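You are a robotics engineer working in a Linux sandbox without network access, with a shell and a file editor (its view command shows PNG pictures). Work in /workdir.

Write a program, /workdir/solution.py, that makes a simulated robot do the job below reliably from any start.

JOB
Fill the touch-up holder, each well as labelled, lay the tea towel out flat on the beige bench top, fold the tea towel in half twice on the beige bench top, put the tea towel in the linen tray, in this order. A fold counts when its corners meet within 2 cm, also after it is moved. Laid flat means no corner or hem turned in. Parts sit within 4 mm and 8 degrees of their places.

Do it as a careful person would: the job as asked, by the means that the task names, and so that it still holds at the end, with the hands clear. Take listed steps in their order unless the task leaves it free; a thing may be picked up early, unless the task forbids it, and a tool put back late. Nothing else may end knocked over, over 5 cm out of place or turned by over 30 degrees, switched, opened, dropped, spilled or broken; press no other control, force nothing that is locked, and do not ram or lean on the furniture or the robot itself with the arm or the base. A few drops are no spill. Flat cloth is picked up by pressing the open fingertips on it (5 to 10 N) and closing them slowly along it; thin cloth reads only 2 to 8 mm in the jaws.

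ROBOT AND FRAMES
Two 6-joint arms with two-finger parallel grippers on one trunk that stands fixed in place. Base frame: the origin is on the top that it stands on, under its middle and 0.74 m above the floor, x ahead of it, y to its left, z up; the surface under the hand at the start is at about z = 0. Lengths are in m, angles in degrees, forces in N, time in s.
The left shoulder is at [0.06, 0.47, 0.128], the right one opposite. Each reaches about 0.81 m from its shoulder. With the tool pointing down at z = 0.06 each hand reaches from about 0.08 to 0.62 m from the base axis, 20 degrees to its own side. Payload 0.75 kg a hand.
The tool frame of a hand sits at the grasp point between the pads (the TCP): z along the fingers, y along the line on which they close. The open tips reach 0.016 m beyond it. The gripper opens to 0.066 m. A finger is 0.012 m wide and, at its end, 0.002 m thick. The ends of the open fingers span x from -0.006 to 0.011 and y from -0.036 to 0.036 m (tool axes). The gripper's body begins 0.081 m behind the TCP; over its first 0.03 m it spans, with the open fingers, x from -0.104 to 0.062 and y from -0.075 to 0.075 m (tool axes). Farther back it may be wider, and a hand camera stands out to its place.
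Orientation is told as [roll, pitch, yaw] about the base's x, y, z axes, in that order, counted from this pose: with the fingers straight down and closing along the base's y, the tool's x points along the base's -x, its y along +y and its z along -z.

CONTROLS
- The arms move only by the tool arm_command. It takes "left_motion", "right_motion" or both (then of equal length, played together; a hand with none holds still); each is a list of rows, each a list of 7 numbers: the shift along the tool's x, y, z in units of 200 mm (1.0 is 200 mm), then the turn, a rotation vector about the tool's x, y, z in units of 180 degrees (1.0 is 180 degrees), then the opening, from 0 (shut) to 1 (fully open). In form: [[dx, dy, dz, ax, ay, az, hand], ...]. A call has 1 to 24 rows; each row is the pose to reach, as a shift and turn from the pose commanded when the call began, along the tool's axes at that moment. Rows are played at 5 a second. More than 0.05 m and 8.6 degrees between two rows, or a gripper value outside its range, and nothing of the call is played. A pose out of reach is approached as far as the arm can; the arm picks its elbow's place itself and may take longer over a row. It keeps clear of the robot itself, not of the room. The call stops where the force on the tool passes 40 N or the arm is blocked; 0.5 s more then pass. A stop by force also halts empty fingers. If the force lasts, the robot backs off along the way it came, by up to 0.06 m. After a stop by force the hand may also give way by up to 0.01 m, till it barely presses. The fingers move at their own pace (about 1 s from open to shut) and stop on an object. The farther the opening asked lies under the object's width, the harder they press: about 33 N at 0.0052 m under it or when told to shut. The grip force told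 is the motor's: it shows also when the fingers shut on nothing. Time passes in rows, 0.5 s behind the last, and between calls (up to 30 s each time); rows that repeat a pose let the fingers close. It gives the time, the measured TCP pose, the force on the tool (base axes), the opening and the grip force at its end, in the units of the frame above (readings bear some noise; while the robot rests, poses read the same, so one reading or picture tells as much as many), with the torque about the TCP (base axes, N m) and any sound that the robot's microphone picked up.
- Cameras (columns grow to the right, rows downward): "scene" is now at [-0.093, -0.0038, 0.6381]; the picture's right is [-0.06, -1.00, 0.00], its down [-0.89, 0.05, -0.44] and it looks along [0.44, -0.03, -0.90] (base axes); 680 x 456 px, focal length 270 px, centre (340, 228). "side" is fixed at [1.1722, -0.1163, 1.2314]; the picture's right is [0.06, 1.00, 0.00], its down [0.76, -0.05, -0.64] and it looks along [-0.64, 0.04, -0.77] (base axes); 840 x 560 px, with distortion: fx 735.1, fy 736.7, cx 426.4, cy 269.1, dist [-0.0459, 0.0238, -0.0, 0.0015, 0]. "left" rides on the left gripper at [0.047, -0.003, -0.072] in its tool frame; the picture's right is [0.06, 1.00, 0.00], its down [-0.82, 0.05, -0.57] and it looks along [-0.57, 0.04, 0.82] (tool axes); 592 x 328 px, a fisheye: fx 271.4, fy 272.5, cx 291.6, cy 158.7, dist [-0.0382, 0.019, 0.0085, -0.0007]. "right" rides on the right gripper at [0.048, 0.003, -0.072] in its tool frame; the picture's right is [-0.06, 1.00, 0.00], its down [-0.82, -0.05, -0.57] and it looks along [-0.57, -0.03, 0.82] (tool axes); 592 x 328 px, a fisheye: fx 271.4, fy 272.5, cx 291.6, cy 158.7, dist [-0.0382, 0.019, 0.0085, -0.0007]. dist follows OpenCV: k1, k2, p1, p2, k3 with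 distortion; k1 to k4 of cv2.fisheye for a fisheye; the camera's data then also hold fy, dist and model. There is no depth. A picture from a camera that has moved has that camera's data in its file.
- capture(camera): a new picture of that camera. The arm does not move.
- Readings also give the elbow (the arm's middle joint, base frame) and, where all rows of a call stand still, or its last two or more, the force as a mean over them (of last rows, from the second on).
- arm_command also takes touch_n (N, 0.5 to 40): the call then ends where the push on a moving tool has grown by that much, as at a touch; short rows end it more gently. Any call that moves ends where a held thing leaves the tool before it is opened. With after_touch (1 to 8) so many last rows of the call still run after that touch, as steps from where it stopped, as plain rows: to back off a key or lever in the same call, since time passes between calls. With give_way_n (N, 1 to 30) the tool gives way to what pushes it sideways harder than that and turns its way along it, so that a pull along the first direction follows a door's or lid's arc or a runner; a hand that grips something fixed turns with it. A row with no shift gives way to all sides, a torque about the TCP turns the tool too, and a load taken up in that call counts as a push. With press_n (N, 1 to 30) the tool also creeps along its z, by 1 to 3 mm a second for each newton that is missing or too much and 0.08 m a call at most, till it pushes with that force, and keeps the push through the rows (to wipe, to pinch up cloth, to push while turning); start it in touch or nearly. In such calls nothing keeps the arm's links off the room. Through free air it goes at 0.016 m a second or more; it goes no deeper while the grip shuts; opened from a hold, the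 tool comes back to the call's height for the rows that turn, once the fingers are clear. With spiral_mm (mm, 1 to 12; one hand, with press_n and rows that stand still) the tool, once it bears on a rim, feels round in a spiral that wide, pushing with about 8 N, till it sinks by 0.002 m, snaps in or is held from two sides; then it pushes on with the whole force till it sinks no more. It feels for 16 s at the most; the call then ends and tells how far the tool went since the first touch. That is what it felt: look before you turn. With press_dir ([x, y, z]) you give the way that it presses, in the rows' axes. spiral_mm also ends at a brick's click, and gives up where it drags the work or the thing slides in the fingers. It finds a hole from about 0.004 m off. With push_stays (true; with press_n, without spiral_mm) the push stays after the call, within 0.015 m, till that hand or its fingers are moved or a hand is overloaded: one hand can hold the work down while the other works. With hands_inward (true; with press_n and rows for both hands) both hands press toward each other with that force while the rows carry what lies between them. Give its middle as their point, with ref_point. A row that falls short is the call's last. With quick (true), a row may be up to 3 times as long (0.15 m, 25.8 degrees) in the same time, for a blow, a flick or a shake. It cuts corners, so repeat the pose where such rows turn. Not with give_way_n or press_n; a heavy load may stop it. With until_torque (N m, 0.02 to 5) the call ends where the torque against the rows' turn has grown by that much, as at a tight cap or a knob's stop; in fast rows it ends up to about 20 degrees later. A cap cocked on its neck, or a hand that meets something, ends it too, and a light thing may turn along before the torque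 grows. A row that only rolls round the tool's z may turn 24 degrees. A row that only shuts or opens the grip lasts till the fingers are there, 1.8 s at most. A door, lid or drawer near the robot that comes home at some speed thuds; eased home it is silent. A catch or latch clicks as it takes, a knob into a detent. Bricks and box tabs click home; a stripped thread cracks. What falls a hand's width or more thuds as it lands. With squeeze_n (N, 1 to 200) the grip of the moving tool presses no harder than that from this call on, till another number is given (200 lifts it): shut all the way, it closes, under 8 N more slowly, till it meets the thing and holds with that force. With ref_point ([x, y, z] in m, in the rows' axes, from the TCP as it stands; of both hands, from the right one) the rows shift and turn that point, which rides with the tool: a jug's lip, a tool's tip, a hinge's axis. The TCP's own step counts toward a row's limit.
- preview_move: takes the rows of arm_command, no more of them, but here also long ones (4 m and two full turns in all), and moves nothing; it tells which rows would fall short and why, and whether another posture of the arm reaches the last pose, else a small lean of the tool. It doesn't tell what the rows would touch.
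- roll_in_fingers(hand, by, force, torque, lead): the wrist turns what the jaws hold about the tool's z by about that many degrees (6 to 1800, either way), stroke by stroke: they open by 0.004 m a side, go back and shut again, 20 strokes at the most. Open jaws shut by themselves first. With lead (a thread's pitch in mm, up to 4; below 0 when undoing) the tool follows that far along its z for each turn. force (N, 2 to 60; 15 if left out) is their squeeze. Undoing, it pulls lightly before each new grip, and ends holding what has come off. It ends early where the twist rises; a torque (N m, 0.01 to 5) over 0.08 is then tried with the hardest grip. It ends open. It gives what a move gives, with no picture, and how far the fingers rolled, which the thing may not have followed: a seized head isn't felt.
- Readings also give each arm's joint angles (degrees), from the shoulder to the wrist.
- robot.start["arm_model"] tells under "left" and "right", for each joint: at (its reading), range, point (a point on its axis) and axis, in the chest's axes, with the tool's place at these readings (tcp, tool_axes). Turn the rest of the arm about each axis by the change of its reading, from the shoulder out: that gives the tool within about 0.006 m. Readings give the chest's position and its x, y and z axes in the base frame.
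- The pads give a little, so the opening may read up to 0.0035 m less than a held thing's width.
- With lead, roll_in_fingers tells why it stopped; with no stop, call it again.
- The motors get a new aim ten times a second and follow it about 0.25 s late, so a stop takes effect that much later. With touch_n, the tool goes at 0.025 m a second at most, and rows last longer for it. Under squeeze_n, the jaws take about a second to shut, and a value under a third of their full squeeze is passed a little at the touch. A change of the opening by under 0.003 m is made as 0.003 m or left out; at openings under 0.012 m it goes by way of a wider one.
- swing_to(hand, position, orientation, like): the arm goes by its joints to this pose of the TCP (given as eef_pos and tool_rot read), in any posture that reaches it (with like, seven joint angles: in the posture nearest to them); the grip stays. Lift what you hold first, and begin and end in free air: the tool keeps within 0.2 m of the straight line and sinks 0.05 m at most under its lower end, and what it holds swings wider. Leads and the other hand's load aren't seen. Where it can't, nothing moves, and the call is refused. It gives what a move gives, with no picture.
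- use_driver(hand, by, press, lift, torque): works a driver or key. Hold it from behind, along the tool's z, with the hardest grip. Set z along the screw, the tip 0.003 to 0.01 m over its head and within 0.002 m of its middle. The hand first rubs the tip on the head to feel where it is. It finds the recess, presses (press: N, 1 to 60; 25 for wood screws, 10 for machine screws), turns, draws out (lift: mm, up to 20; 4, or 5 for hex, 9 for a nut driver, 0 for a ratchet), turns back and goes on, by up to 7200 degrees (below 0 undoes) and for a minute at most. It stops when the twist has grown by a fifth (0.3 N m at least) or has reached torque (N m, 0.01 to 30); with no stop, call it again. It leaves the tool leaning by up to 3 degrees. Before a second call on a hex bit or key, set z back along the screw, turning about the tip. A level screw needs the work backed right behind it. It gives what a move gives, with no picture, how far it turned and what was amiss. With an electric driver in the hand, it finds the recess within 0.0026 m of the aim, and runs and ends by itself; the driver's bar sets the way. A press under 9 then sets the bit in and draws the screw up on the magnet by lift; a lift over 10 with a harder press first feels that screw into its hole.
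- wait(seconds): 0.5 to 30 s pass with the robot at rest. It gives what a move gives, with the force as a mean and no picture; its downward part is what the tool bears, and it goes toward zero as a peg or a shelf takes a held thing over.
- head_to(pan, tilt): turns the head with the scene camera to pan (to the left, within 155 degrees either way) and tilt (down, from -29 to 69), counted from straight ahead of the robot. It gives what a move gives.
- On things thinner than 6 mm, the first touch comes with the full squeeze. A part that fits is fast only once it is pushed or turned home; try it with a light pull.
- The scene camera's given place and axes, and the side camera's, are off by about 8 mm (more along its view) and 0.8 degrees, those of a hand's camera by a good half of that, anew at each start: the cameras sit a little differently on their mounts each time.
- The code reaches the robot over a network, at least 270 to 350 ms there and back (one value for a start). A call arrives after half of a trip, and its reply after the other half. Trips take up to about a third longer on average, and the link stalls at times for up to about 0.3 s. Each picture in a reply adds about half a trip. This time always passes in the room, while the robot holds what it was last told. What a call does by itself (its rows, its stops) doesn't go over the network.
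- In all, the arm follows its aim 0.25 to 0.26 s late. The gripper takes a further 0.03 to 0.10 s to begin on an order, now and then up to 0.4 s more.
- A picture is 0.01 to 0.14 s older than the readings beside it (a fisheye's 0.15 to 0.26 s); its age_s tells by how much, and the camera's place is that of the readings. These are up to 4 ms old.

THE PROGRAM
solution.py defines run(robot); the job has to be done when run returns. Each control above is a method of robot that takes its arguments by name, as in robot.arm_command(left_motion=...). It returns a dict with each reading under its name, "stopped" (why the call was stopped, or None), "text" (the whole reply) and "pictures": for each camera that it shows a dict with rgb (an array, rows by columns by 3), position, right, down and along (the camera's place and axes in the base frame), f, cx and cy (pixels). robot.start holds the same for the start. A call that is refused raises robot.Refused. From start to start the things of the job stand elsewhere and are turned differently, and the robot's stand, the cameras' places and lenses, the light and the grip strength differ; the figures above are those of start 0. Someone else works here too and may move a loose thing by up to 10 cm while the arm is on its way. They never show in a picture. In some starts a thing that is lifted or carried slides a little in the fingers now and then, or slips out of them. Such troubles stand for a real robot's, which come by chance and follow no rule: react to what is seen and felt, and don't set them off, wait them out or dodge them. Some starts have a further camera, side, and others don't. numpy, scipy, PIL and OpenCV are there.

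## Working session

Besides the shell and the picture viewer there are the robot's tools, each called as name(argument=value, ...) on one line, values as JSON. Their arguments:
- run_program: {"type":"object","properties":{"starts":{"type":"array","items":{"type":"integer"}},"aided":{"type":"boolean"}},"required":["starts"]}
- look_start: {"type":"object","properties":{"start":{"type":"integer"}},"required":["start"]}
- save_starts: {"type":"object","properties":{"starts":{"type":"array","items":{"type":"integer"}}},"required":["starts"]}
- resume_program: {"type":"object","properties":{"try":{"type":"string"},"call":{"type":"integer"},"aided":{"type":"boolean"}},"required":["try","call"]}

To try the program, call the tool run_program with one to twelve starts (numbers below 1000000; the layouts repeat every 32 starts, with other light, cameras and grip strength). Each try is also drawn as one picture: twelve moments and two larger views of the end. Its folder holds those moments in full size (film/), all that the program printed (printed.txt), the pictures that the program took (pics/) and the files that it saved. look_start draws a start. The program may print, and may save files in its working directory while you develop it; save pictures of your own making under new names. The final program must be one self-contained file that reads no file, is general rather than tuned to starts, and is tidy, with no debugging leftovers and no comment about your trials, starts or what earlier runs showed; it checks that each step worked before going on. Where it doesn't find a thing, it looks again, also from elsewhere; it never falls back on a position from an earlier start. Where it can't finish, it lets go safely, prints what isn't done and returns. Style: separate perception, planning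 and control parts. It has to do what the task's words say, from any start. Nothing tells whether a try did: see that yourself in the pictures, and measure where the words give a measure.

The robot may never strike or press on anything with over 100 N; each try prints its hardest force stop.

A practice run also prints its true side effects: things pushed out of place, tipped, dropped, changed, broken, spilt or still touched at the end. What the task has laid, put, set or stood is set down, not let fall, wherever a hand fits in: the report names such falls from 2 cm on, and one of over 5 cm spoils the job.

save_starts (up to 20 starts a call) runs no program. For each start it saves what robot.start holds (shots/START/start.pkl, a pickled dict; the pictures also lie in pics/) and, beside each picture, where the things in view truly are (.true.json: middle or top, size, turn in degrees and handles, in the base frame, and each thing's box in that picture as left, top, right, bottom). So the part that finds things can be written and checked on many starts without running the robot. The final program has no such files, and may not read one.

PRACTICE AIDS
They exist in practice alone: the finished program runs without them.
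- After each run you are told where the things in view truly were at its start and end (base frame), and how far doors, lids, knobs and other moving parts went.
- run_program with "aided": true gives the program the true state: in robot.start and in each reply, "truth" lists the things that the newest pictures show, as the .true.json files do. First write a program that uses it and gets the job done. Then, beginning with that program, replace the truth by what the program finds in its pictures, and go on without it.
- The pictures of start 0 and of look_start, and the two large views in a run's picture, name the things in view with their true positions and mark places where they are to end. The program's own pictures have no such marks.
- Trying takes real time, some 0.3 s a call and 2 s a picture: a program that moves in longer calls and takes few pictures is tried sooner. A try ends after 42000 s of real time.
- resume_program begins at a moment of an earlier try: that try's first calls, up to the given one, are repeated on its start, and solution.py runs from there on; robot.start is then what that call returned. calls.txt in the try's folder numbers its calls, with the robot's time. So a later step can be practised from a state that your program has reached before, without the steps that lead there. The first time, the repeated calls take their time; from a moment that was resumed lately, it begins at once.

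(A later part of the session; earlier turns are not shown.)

```bash
cd /workdir && cat src/20_see_base.py src/30_plan.py
```

```text
# ======================================================================================
# Perception: colours, edges and the robot's own body
# ======================================================================================

BENCH_COLOUR = np.array([170.0, 150.0, 112.0], np.float32)
POST_RADIUS = 0.035
FOOT_RADIUS = 0.11


def ring(radius, z, count=16):
    return at(radius * direction(np.arange(count) * 2 * np.pi / count), z)


def box(x, y, z):
    return np.array(list(itertools.product(x, y, z)), float)


def finger_parts(gap):
    """Convex parts of the two fingers, as points in the tool frame."""
    sections = [(0.016, -0.003, 0.010, 0.003), (-0.025, -0.016, 0.017, 0.021),
                (-0.045, -0.021, 0.024, 0.040), (-0.081, -0.026, 0.028, 0.044)]
    parts = []
    for side in (-1, 1):
        cuts = [box((x0, x1), (side * gap / 2, side * (gap / 2 + thick)), (z,)) for z, x0, x1, thick in sections]
        parts += [np.vstack(pair) for pair in zip(cuts, cuts[1:])]
    return parts


def hand_parts():
    """Convex parts of the hand behind the fingers: its body, its camera and the wrist."""
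    return [box((-0.104, 0.062), (-0.03, 0.03), (-0.081, -0.135)),
            box((-0.035, 0.035), (-0.078, 0.078), (-0.081, -0.135)),
            box((0.030, 0.070), (-0.022, 0.022), (-0.062, -0.10)),
            box((-0.04, 0.04), (-0.04, 0.04), (-0.135, -0.23))]


def arm_parts(kinematics, joints, gap):
    """Convex parts of an arm from its shoulder outward, in the base frame."""
    elbow, wrist, tool = kinematics.links(joints)
    ball = np.vstack([ring(1.0, 0.0, 8), ring(0.7, 0.7, 8), ring(0.7, -0.7, 8), [UP, -UP]])
    links = [np.vstack([kinematics.shoulder + 0.05 * ball, elbow + 0.055 * ball]),
             np.vstack([elbow + 0.05 * ball, wrist + 0.045 * ball])]
    return links + [placed(tool, part) for part in hand_parts() + finger_parts(gap)]


def foot_parts(kinematics):
    foot = at(kinematics.shoulder, 0.0)
    return [foot + ring(FOOT_RADIUS, 0.01), foot + np.vstack([ring(0.075, 0.0), ring(0.07, 0.16)])]


def block(view, parts, margin=2):
    """Marks these convex bodies, grown by a margin in pixels, as hiding what lies behind."""
    mask = np.zeros_like(view.blocked)
    for part in parts:
        mask |= view.outline_of(part)
    view.blocked |= cv2.dilate(mask, np.ones((2 * margin + 1,) * 2, np.uint8))


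def bench_colour_in(view):
    """The bench top's colour in this picture, or None where too little of it shows."""
    rows, cols = np.mgrid[:view.rgb.shape[0]:4, :view.rgb.shape[1]:4]
    spot = view.on_level(np.stack([cols, rows], -1), 0.0)
    colour = view.rgb[rows, cols].astype(np.float32)
    r, g, b = np.moveaxis(colour, -1, 0)
    on_bench = (spot[..., 0] > -0.03) & (spot[..., 0] < 0.55) & (np.abs(spot[..., 1] + 0.05) < 0.55)
    beige = (g > 0.8 * r) & (g < 1.02 * r) & (b > 0.5 * r) & (b < 0.9 * g) & (r > 70)
    good = on_bench & beige & (view.blocked[rows, cols] == 0)
    if good.sum() < 150:
        return None
    lit = colour[good][r[good] >= np.percentile(r[good], 30)]
    return np.median(lit, axis=0)


def balance(view, bench):
    """Gives the view its colours as they would be if the bench had its standard colour."""
    view.colour = cv2.GaussianBlur(view.rgb.astype(np.float32), (0, 0), 0.6) * (BENCH_COLOUR / bench)


def chromaticity(colour):
    colour = np.asarray(colour, np.float32) + 4.0
    return colour / colour.sum(axis=-1, keepdims=True)


def likeness(colours, colour, hue_tolerance, darkest=0.55, brightest=1.35):
    """From 0 to 1, how well pixels fit a colour under more or less light."""
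    hue = length(chromaticity(colours) - chromaticity(colour)) / hue_tolerance
    light = np.log((colours.sum(axis=-1) + 1) / np.sum(colour))
    off = (light - np.clip(light, np.log(darkest), np.log(brightest))) / 0.12
    return np.exp(-0.5 * (hue ** 2 + off ** 2) ** 2).astype(np.float32)


class Chart:
    """A grid on a level plane, onto which pictures are drawn as seen from straight above."""

    def __init__(self, low, high, cell):
        self.low, self.cell = np.asarray(low, float)[:2], cell
        self.shape = tuple(np.round((np.asarray(high)[:2] - self.low) / cell).astype(int) + 1)
        self.places = self.low + cell * np.stack(np.indices(self.shape), axis=-1)

    @classmethod
    def around(cls, centre, reach, cell):
        reach = cell * np.ceil(reach / cell)
        return cls(np.asarray(centre)[:2] - reach, np.asarray(centre)[:2] + reach, cell)

    def draw(self, view, image, z):
        """The image on this grid at height z, and where the view sees the grid."""
        uv = view.project(at(self.places, z))
        return view.sample(image, uv), view.sees(uv)

    def read(self, grid, xy, order=1):
        index = np.moveaxis((np.asarray(xy)[..., :2] - self.low) / self.cell, -1, 0)
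        flat = ndimage.map_coordinates(grid.astype(np.float32), index.reshape(2, -1), order=order)
        return flat.reshape(index.shape[1:])


def blue_tint(colours):
    """How blue pixels are, and how far that blue tends from cyan (0) to violet (1)."""
    r, g, b = np.moveaxis(chromaticity(colours), -1, 0)
    return b - r, (b - g) / np.maximum(b - r, 0.02)


def largest_patch(mask):
    labels, count = ndimage.label(mask)
    if count == 0:
        return np.zeros(mask.shape, bool)
    return labels == np.bincount(labels[labels > 0]).argmax()


def find_bench(view):
    """The bench top's far edge (x) and its left edge (y), from the head camera."""
    def edge(low, high, axis):
        chart = Chart(low, high, 0.004)
        steps = []
        for slant in np.radians(np.arange(-3, 3.1, 0.5)):
            middle = chart.places.mean(axis=(0, 1))
            uv = view.project(at(middle + (chart.places - middle) @ about_z(slant)[:2, :2], 0.0))
            colours, seen = np.moveaxis(view.sample(view.colour, uv), axis, 0), np.moveaxis(view.sees(uv), axis, 0)
            beige = likeness(colours[:-4], BENCH_COLOUR, 0.03, 0.55, 1.6) * seen[:-4] * seen[4:]
            step = np.minimum(length(colours[4:] - colours[:-4]), 18.0)
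            steps.append((step * beige).mean(axis=1))
        steps = ndimage.uniform_filter1d(np.max(steps, axis=0), 3)
        peaks = (steps == ndimage.maximum_filter1d(steps, 9)) & (steps > 0.75 * steps.max())
        return low[axis] + chart.cell * (peaks.argmax() + 2)

    far = edge((0.40, -0.55), (0.80, 0.55), 0)
    return np.array([far, edge((far - 0.35, 0.48), (far - 0.02, 0.85), 1)])


def find_edges(view, image, uv, normals, reach):
    """Along each normal, the place within reach (pixels) where the image rises most, and that rise."""
    steps = np.linspace(-1, 1, 33) * (np.broadcast_to(reach, len(uv))[:, None] + 1.5)
    lines = uv[:, None] + steps[..., None] * normals[:, None]
    across = left_of(normals)[:, None]

    def strip(shift):
        return sum(view.sample(image, lines + shift * normals[:, None] + k * across) for k in (-1, 0, 1)) / 3

    rise = strip(1.0) - strip(-1.0)
    if rise.ndim == 3:
        rise = length(rise)
    best = rise[:, 1:-1].argmax(axis=1) + 1
    rows = np.arange(len(uv))
    before, peak, after = rise[rows, best - 1], rise[rows, best], rise[rows, best + 1]
    fraction = np.clip(0.5 * (before - after) / np.minimum(before - 2 * peak + after, -1e-6), -1, 1)
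    found = lines[rows, best] + (fraction * (steps[:, 1] - steps[:, 0]))[:, None] * normals
    usable = view.sees(found - 2 * normals) & view.sees(found + 2 * normals) & (peak >= np.maximum(before, after))
    return found, np.where(usable, peak, 0.0)


def fit_edges(view, image, model, spread, reaches, least_rise):
    """Fits a model's edges to a picture.

    model(x) gives pixel positions and the unit normals along which the image rises; spread is how far
    each parameter is expected to be from zero. Returns x and, for each edge point, whether it fits.
    """
    spread = np.asarray(spread, float)
    x = np.zeros(len(spread))
    for reach in reaches:
        uv, normals = model(x)
        found, rise = find_edges(view, image, uv, normals, reach)
        weight = np.clip(rise / least_rise - 1, 0, 1)
        slopes = np.stack([((model(x + 0.01 * step)[0] - uv) * normals).sum(1) / 0.01
                           for step in np.diag(spread)], axis=1)
        miss = ((found - uv) * normals).sum(1)
        move, scale = np.zeros(len(x)), max(0.5, 0.3 * reach)
        for _ in range(8):
            w = 0.3 * weight / (scale ** 2 + (miss - slopes @ move) ** 2)
            move = np.linalg.solve(slopes.T @ (slopes * w[:, None]) + np.eye(len(x)),
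                                   slopes.T @ (w * miss) - x / spread)
        x = x + move * spread
    return x, (weight > 0) & (np.abs(miss - slopes @ move) < 1.2)


def fingertip_edges(gap):
    """Points on the fingertips' outlines in the tool frame, and for each a point just further on."""
    points, onward = [], []
    for side in (-1, 1):
        def corner(x, thick, z):
            return np.array([x, side * (gap / 2 + thick), z])
        for a, b, count in ((corner(0.009, 0, 0.016), corner(-0.001, 0, 0.016), 6),
                            (corner(0.015, 0.0147, -0.015), corner(0.009, 0.0009, 0.016), 14),
                            (corner(-0.001, 0, 0.016), corner(-0.0147, 0.0034, -0.025), 14)):
            line = a + np.linspace(0.15, 0.85, count)[:, None] * (b - a)
            points.append(line)
            onward.append(line - side * 0.001 * unit(b - a))
    return np.vstack(points), np.vstack(onward)


def find_camera_mount(view, given_mount, gap):
    """A hand camera's true pose in the tool frame, from where the open fingertips show; None if they do not."""
    points, onward = fingertip_edges(gap)
    shade = np.log(cv2.GaussianBlur(view.rgb.astype(np.float32).mean(axis=2), (0, 0), 0.8) + 10)

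    def edges(error):
        mount = nudged(given_mount, error)
        uv, ahead = (view.pixels((p - mount.p) @ mount.R) for p in (points, onward))
        return uv, -left_of(unit(ahead - uv))

    shifts = box(*[np.arange(-0.014, 0.0141, 0.001)] * 3)
    uv = view.pixels((points - given_mount.p - shifts[:, None]) @ given_mount.R)
    normals = edges(np.zeros(6))[1]
    rise = view.sample(shade, uv + 3 * normals) - view.sample(shade, uv - 3 * normals)
    rough = np.append(shifts[np.clip(rise, -0.5, 0.5).mean(axis=1).argmax()], np.zeros(3))
    light = np.exp(shade)
    fine, fits = fit_edges(view, light, lambda x: edges(rough + x), [0.004] * 3 + [0.003] * 3, (4, 3, 2), 6.0)
    return nudged(given_mount, rough + fine) if fits.mean() > 0.6 else None


# ======================================================================================
# Planning: where to look from, and how to take and set the containers
# ======================================================================================

SAFE_HEIGHT = 0.17
CAMERA_PLACE = np.array([0.0475, 0.0, -0.072])
CLEAR_SIGHT = unit([-0.35, 0.0, 0.94])


def parking_pose(kinematics):
    return Pose(np.array([0.31, kinematics.shoulder[1] * 1.03, 0.25]), pointing_down(0.0))


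def looking_at(point, R, distance):
    """The tool pose from which the hand camera sees a point ahead of the fingertips."""
    return Pose(point - R @ (CAMERA_PLACE + distance * CLEAR_SIGHT), R)


def calibration_poses(kinematics, point, count):
    """Tool poses in varied postures from which a point is seen from above, as near as the arm can get."""
    def good(pose):
        sight = unit(placed(pose, CAMERA_PLACE) - point)
        return pose.p[2] > SAFE_HEIGHT and sight[2] > 0.56 and kinematics.margin(pose) > 0.05

    toward = kinematics.azimuth(point)
    poses = []
    for yaw, lean, aside in np.radians([(0, 0, 0), (60, 0, 0), (25, 25, 70), (0, -22, 0), (-25, 25, -70), (-60, 0, 0),
                                        (0, 33, 0), (-50, 38, 0), (-85, 48, 0), (-20, 35, -20), (20, 35, 15),
                                        (50, 38, 0), (85, 48, 0), (0, 28, 0)]):
        R = pointing_down(toward + yaw, lean, toward + aside)
        poses += itertools.islice(filter(good, (looking_at(point, R, far) for far in np.arange(0.24, 0.55, 0.01))), 1)
    return poses[:count]


def arc(kinematics, start, goal, pieces=6, roll_delay=1.0):
    """Poses from start to goal along which the joints and the height change evenly; the roll may lag or lead."""
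    first, last = kinematics.inverse(start), kinematics.inverse(goal)
    powers = np.array([1, 1, 1, 1, 1, roll_delay])
    return [raised(kinematics.forward(first + t ** powers * (last - first)), start.p[2] + t * (goal.p[2] - start.p[2]))
            for t in np.linspace(0, 1, pieces + 1)[1:-1]] + [goal]


def raised(pose, z):
    return Pose(at(pose.p, z), pose.R)


def skin(corners, spacing=0.008):
    """Points on the faces of a box-like solid with these eight corners."""
    grid = corners.reshape(2, 2, 2, 3)
    shares = [np.linspace(0, 1, int(length(np.diff(grid, axis=axis)).max() / spacing) + 2) for axis in range(3)]
    mesh = box(*shares)
    mesh = mesh[((mesh == 0) | (mesh == 1)).any(axis=1)]
    u, v, w = (np.stack([1 - share, share], axis=1) for share in mesh.T)
    return np.einsum("ni,nj,nk,ijkd->nd", u, v, w, grid)


@functools.lru_cache(maxsize=64)
def hand_skin(gap):
    return np.vstack([skin(part, 0.007) for part in finger_parts(gap)] + [skin(part, 0.014) for part in hand_parts()])


class Obstacles:
    """Upright columns and the holder, which a hand has to keep clear of."""

    def __init__(self, arms, holder, containers):
        self.holder = holder
        columns = [(0.0, 0.0, POST_RADIUS + 0.008, 1.0), (0.0, 0.0, 0.06, 0.04)]
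        for kinematics in arms:
            columns += [(*kinematics.shoulder[:2], *size) for size in ((FOOT_RADIUS, 0.075), (0.08, 0.11), (0.06, 0.18))]
        for kind, pose in containers.items():
            if stands(pose):
                columns += [(*pose.p[:2], radius, pose.p[2] + z + 0.002) for radius, z in profile(kind)[3::2]]
            else:
                along = placed(pose, np.linspace(0.1, 0.9, 5)[:, None] * kind.height * UP)
                columns += [(x, y, kind.radius + 0.003, z + kind.radius) for x, y, z in along]
        self.columns = np.array(columns)

    def clearance(self, points):
        """The least distance of the points from any obstacle; below zero where they are inside one."""
        def distance(aside, above):
            return np.hypot(np.maximum(aside, 0), np.maximum(above, 0)) + np.minimum(np.maximum(aside, above), 0)

        columns = self.columns[length(self.columns[:, :2] - points[:, :2].mean(axis=0)) < 0.32]
        gaps = distance(length(points[:, None, :2] - columns[:, :2]) - columns[:, 2], points[:, 2:] - columns[:, 3])
        local = (points - self.holder.p) @ self.holder.R
        from_holder = distance((np.abs(local[:, :2]) - HOLDER_HALF).max(axis=1), local[:, 2] - HOLDER_TOP + 0.008)
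        return min(gaps.min(initial=1.0), from_holder.min())


Grasp = namedtuple("Grasp", "pose gap clearance cost")
PAD_MIDDLE = np.array([0.003, 0.0, 0.0])
ENOUGH_CLEARANCE = 0.012
YAWS = np.radians(np.arange(-160, 161, 10))


def grip_height(kind):
    """As low as the well allows for a short container, and on the body for a bottle."""
    return max(0.047, kind.height - (0.042 if kind.bottle else 0.020))


def best_hand_pose(kinematics, obstacles, options, gap):
    """Of poses with their costs, the reachable one that leaves the hand the most room for its cost."""
    points = hand_skin(gap)
    best = None
    for pose, cost in sorted(options, key=lambda option: option[1]):
        if best and cost >= best.cost:
            break
        if min(kinematics.margin(pose), kinematics.margin(raised(pose, SAFE_HEIGHT + 0.015))) > 0.03:
            clearance = min(obstacles.clearance(placed(pose, points)), 4 * placed(pose, points)[:, 2].min())
            cost += max(ENOUGH_CLEARANCE - clearance, 0.0)
            if best is None or cost < best.cost:
                best = Grasp(pose, gap, clearance, cost)
    return best


def tool_for(held, bottom, R):
    """The tool pose near orientation R that holds the container upright with its bottom at a point."""
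    axis = R @ held.R[:, 2]
    upright = turn(unit(np.cross(axis, UP)) * np.arccos(np.clip(axis[2], -1, 1))) @ R
    return Pose(bottom - upright @ held.p, upright)


def plan_setting(kinematics, obstacles, kind, held, bottom):
    """How to stand a held container at a point and let go of it."""
    azimuth = kinematics.azimuth(bottom)
    options = [(tool_for(held, bottom, pointing_down(azimuth + yaw)), 0.002 * abs(yaw)) for yaw in YAWS]
    return best_hand_pose(kinematics, obstacles, options, 2 * kind.radius + 0.009)


def plan_grasp(kinematics, obstacles, kind, container, seat):
    """How to take a standing container from above, with a lean that also suits its seat."""
    point = placed(container, grip_height(kind) * UP)
    azimuth = kinematics.azimuth(point)
    options = []
    for lean in np.radians([0, 10, -10, 20, -20]):
        poses = [Pose(point - R @ PAD_MIDDLE, R) for R in (pointing_down(azimuth + yaw, lean) for yaw in YAWS)]
        setting = plan_setting(kinematics, obstacles, kind, relative(poses[0], container), seat.p)
        if setting is not None:
            cost = 0.012 * abs(lean) + setting.cost
            options += [(pose, cost + 0.001 * abs(yaw)) for pose, yaw in zip(poses, YAWS)]
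    return best_hand_pose(kinematics, obstacles, options, min(FULL_GAP, 2 * kind.radius + 0.016))


def free_spot(kinematics, obstacles):
    """A place on the bench, handy for the arm, with room round it."""
    spots = Chart((0.22, 0.14), (0.34, 0.46), 0.02).places.reshape(-1, 2)
    room = [min(obstacles.clearance(at([spot], 0.01)), 0.09) for spot in spots]
    return at(spots[np.argmax(room - 0.1 * np.abs(length(spots - kinematics.shoulder[:2]) - 0.3))], 0.0)


def plan_righting(kinematics, obstacles, kind, container):
    """How to take a lying container: leaning, so that it can be stood up, or else from straight above."""
    point = placed(container, min(grip_height(kind), kind.height - 0.016) * UP)
    toward_bottom, spot = heading(-container.R[:, 2]), free_spot(kinematics, obstacles)
    gap = min(FULL_GAP, 2 * kind.radius + 0.016)
    options = []
    for lean, flip in itertools.product(np.radians([0, 30, 40, 50]), (0.0, np.pi)):
        R = pointing_down(toward_bottom + flip, lean, toward_bottom)
        pose = Pose(point - R @ PAD_MIDDLE, R)
        lowest = placed(pose, hand_skin(gap))[:, 2].min() - (point[2] - kind.radius)
        pose = raised(pose, pose.p[2] + max(0.004 - lowest, 0.0))
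        setting = plan_setting(kinematics, obstacles, kind, relative(pose, container), spot)
        if lean == 0:
            options.append((pose, 0.015))
        elif setting is not None and setting.clearance > 0.008 and pose.p[2] < point[2] + 0.01:
            options.append((pose, setting.cost))
    return best_hand_pose(kinematics, obstacles, options, gap)


def plan_setting_aside(kinematics, obstacles, kind, held):
    """How to leave a held container on the bench: standing, or else lying with its cap toward the arm."""
    spot = free_spot(kinematics, obstacles)
    if abs(held.R[2, 2]) > 0.3:
        return plan_setting(kinematics, obstacles, kind, held, spot)
    lying = lying_pose(kind, at(spot, kind.radius), kinematics.azimuth(spot) + np.pi)
    tool = compose(lying, relative(held, flat_pose((0.0, 0.0))))
    rolls = (turn(lying.R[:, 2] * angle) for angle in np.radians(np.arange(0, 360, 5)))
    tool = min((Pose(lying.p + R @ (tool.p - lying.p), R @ tool.R) for R in rolls), key=lambda pose: pose.R[2, 2])
    return best_hand_pose(kinematics, obstacles, [(tool, 0.0)], 2 * kind.radius + 0.012)


def plan_crossing(kinematics, obstacles, points, start, goal):
    """A route up from start and across to above goal, as low as the points of the hand and its load allow."""
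    def route_at(z, roll_delay):
        top = raised(start, max(z, start.p[2]))
        return [top] + arc(kinematics, top, raised(goal, z), 24, roll_delay)

    def room(route):
        return min(0.022, *(obstacles.clearance(placed(pose, points)) for pose in route))

    highest = max(0.22, goal.p[2])
    roll_delay = max((1.0, 4.0, 0.25), key=lambda delay: room(route_at(highest, delay)))
    best = room(route_at(highest, roll_delay))
    routes = (route_at(z, roll_delay) for z in np.append(np.arange(goal.p[2], highest, 0.01), highest))
    return next(route for route in routes if room(route) > best - 0.002)[::2]
```

```bash
cd /workdir && cat src/40_control.py src/50_setup.py
```

```text
# ======================================================================================
# Control: moving the arms and taking pictures
# ======================================================================================

ROW_TIME = 0.2
MAX_ROWS = 24
MAX_STEP = 0.045
MAX_TURN = np.radians(8.0)


class Trouble(Exception):
    """A step could not be done."""


class Arm:
    """One arm's latest readings and the pose that it was last told to take."""

    def __init__(self, side, reply):
        self.side = side
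        self.kinematics = Kinematics(side)
        self.note(reply)
        self.command, self.command_known = self.read, False
        self.told_gap = min(self.gap, FULL_GAP)
        self.mount = None

    def note(self, reply):
        def reading(name):
            return np.array(reply[self.side + "_" + name], float)

        R = Rotation.from_euler("xyz", reading("tool_rot"), degrees=True).as_matrix() @ FINGERS_DOWN
        self.read = Pose(reading("eef_pos"), R)
        self.angles = reading("joint angles")
        self.joints = self.kinematics.from_readings(self.angles)
        self.gap = float(reading("finger_gap"))
        self.force = reading("contact_force")

    @property
    def pose(self):
        """Where the tool truly is."""
        return self.kinematics.true_pose(self.read, self.joints)

    @property
    def aim(self):
        """Where the tool would truly be if it followed its command exactly."""
        return self.kinematics.true_pose(self.command, self.kinematics.inverse(self.command))

    def parts(self):
        return arm_parts(self.kinematics, self.joints + self.kinematics.joint_errors, self.gap)

    def rows(self, poses, gaps):
        steps = [relative(self.command, pose) for pose in poses]
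        return [[*(step.p / 0.2).tolist(), *(Rotation.from_matrix(step.R).as_rotvec() / np.pi).tolist(),
                 float(np.clip(gap / FULL_GAP, 0, 1))] for step, gap in zip(steps, gaps)]


def timed(routes, speed):
    """Poses, one a row, along routes of equally many corners that are to be travelled together."""
    def rows_needed(a, b):
        return max(length(b.p - a.p) / min(speed * ROW_TIME, MAX_STEP), length(turn_between(a.R, b.R)) / MAX_TURN)

    needs = np.max([[rows_needed(a, b) for a, b in zip(route, route[1:])] for route in routes], axis=0)
    reached = np.append(0.0, np.cumsum(needs + 1e-6))
    count = int(np.ceil(reached[-1]))
    places = np.interp(np.arange(1, count + 1) / count * reached[-1], reached, np.arange(len(reached)))
    legs = np.minimum(places.astype(int), len(needs) - 1)
    return [[blend(route[leg], route[leg + 1], place - leg) for leg, place in zip(legs, places)] for route in routes]


class Rig:
    """The robot's controls, in true poses."""

    def __init__(self, robot):
        self.robot = robot
        self.left, self.right = self.arms = [Arm(side, robot.start) for side in ("left", "right")]
        self.head_camera = None
        self.bench_colours = {}
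        DEV['robot'] = robot; DEV['rig'] = self  # dev

    def call(self, control, **arguments):
        DEV['calls'] += 1  # dev
        reply = getattr(self.robot, control)(**arguments)
        if "left_eef_pos" in reply:
            for arm in self.arms:
                arm.note(reply)
        DEV['t'] = reply.get('t', DEV['t']); DEV['reply'] = reply  # dev
        if reply.get('truth'): DEV.setdefault('truth', {}).update({t['name']: t for t in reply['truth']})  # dev
        if reply['stopped']: log('   stopped:', reply['stopped'])  # dev
        return reply

    def play(self, tracks, gaps, **options):
        """Plays each arm's poses (as read) with its openings; returns why it stopped early, if it did."""
        count = len(next(iter(tracks.values())))
        size = int(np.ceil(count / np.ceil(count / MAX_ROWS)))
        for first in range(0, count, size):
            part = slice(first, first + size)
            motions = {arm.side + "_motion": arm.rows(poses[part], gaps[arm][part]) for arm, poses in tracks.items()}
            reply = self.call("arm_command", **motions, **options)
            stopped = reply["stopped"] or next((key for key in reply if "out of reach" in key), None)
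            if stopped and not reply["stopped"]: log('   SHORT', stopped, reply[stopped])  # dev
            for arm, poses in tracks.items():
                arm.command, arm.told_gap = poses[part][-1], gaps[arm][part][-1]
                if stopped or "press_n" in options:
                    arm.command, arm.command_known = arm.read, False
            if stopped:
                return stopped
        return None

    def travel(self, routes, speed=0.22, gap=None, rest=0, **options):
        """Takes each arm through its true poses; rest rows at the end stand still."""
        tracks = timed([[arm.command] + [arm.kinematics.read_pose(pose) for pose in route]
                        for arm, route in routes.items()], speed)
        tracks = {arm: track + track[-1:] * rest for arm, track in zip(routes, tracks)}
        gaps = {arm: [arm.told_gap if gap is None else gap] * len(track) for arm, track in tracks.items()}
        return self.play(tracks, gaps, **options)

    def move(self, arm, *route, **options):
        return self.travel({arm: route}, **options)

    def shift(self, arm, offset, **options):
        """Moves the command by an offset in base axes."""
        aim = arm.aim
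        return self.move(arm, Pose(aim.p + offset, aim.R), **options)

    def home_in(self, arm, goal, **options):
        """Moves so that the tool itself comes to the goal, if it trails its command as it does now."""
        aim, pose = arm.aim, arm.pose
        return self.move(arm, Pose(goal.p + aim.p - pose.p, aim.R @ pose.R.T @ goal.R), **options)

    def grip(self, arms, gap, rows=1, **options):
        """Takes the fingers to a gap, evenly over some rows."""
        gaps = {arm: np.linspace(min(arm.gap, FULL_GAP), gap, rows + 1)[1:] for arm in arms}
        return self.play({arm: [arm.command] * rows for arm in arms}, gaps, **options)

    def swing(self, arm, pose):
        """Goes to a nearby pose by the joints, which also makes the command known again."""
        read = arm.kinematics.read_pose(pose)
        orientation = Rotation.from_matrix(read.R @ FINGERS_DOWN).as_euler("xyz", degrees=True)
        stopped = self.call("swing_to", hand=arm.side, position=read.p.tolist(), orientation=orientation.tolist(),
                            like=arm.angles.tolist())["stopped"]
        arm.command, arm.command_known = (arm.read, False) if stopped else (read, True)
        return stopped

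    def regain_command(self, arm):
        if not arm.command_known:
            self.swing(arm, arm.aim)

    def capture(self, camera):
        return View(self.call("capture", camera=camera)["pictures"][camera])

    def _balanced(self, view, camera):
        bench = bench_colour_in(view)
        if bench is not None:
            self.bench_colours[camera] = bench
        balance(view, self.bench_colours.get(camera, BENCH_COLOUR))
        DEV['view'] = view  # dev
        return view

    def look(self, arm):
        """A picture from an arm's hand camera, with the robot's own parts marked as in the way."""
        view = self.capture(arm.side)
        view.pose = compose(arm.pose, arm.mount or relative(arm.read, view.given))
        block(view, [placed(arm.pose, part) for part in finger_parts(arm.gap)], margin=4)
        block(view, self.other(arm).parts())
        return self._balanced(view, arm.side)

    def overview(self):
        """A picture from the head camera, with the arms marked as in the way."""
        view = self.capture("scene")
        view.pose = self.head_camera or view.given
        block(view, self.left.parts() + self.right.parts())
        return self._balanced(view, "scene")

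    def other(self, arm):
        return self.right if arm is self.left else self.left


# ======================================================================================
# The job: getting the cameras and the arms to agree
# ======================================================================================

HEAD_TILT_DEGREES = 62.0


def park(rig, *arms):
    """Raises the hands and takes them to the sides, out of the head camera's way."""
    def route(arm):
        start = raised(arm.aim, max(arm.aim.p[2], SAFE_HEIGHT + 0.01))
        return [start] + arc(arm.kinematics, start, parking_pose(arm.kinematics))

    rig.travel({arm: route(arm) for arm in arms})
    for arm in arms:
        rig.regain_command(arm)


def measure_mount(rig, arm):
    view = rig.capture(arm.side)
    arm.mount = find_camera_mount(view, relative(arm.read, view.given), arm.gap)
    return arm.mount is not None


def calibrate(rig, holder):
    """Learns the errors of both arms from pictures of the holder; returns the holder's pose."""
    sightings = []
    for arm in rig.arms:
        poses = calibration_poses(arm.kinematics, at(holder.p, HOLDER_TOP), 7)
        for y in (0.2, 0.3, 0.1):
            rig.move(arm, Pose(np.array([0.28, -y * arm.kinematics.mirror, SAFE_HEIGHT]), pointing_down(0.0)),
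                     gap=FULL_GAP)
            if measure_mount(rig, arm):
                break
        else:
            raise Trouble(f"the {arm.side} camera does not show the fingertips")
        mount = arm.mount
        for pose in poses:
            rig.move(arm, pose, rest=1)
            view = rig.look(arm)
            yaws = heading(holder.R[:, 0]) + np.radians(np.arange(-9, 10, 3))
            rough, score = search_holder(view, holder.p, 0.08, yaws, 0.003)
            log('sighting', arm.side, arm.pose.p, (rough.p - holder.p) * 1000, score)  # dev
            camera = camera_against_holder(view, rough, [0.01] * 3 + [0.05] * 3, (7, 5, 3, 2, 1.5))
            show_edges('cal', view)  # dev
            if camera is not None:
                sightings.append(Sighting(arm.kinematics, arm.read, arm.joints, mount, camera))
                holder, solved = solve_calibration(sightings, holder)
                for each in rig.arms:
                    if each.kinematics in solved:
                        each.kinematics.joint_errors, each.mount = solved[each.kinematics]
        log(arm.side, 'joint errors', np.degrees(arm.kinematics.joint_errors), 'mount', arm.mount.p, 'holder', holder.p, np.degrees(heading(holder.R[:, 0])))  # dev
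        park(rig, arm)
    return holder


def line_up_head(rig, view, seen, holder):
    """Corrects the head camera's pose so that it sees the holder where the hands found it."""
    camera = camera_against_holder(view, seen, [0.004, 0.004, 0.012] + [0.012] * 3, (2, 1.5, 1))
    if camera is not None:
        view.pose = rig.head_camera = compose(holder, camera)


def find_holder(rig):
    """A picture of the head camera that shows the holder, and the holder's pose in it."""
    for pan in (0.0, 12.0, -8.0):
        rig.call("head_to", pan=pan, tilt=HEAD_TILT_DEGREES)
        view = rig.overview()
        holder = holder_in_overview(view)
        if holder is not None:
            return view, holder
    raise Trouble("the holder was not found")


def set_up(rig):
    """Calibrates on the holder, anew if that is moved meanwhile; returns its pose and the bench's edges."""
    for arm in rig.arms:
        rig.regain_command(arm)
    park(rig, *rig.arms)
    _, before = find_holder(rig)
    for _ in range(3):
        holder = calibrate(rig, before)
        view, after = find_holder(rig)
        if length(after.p - before.p) < 0.004 and length(turn_between(after.R, before.R)) < 0.03:
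            line_up_head(rig, view, after, holder)
            return holder, find_bench(view)
        before = after
    raise Trouble("the holder does not stay in its place")
```

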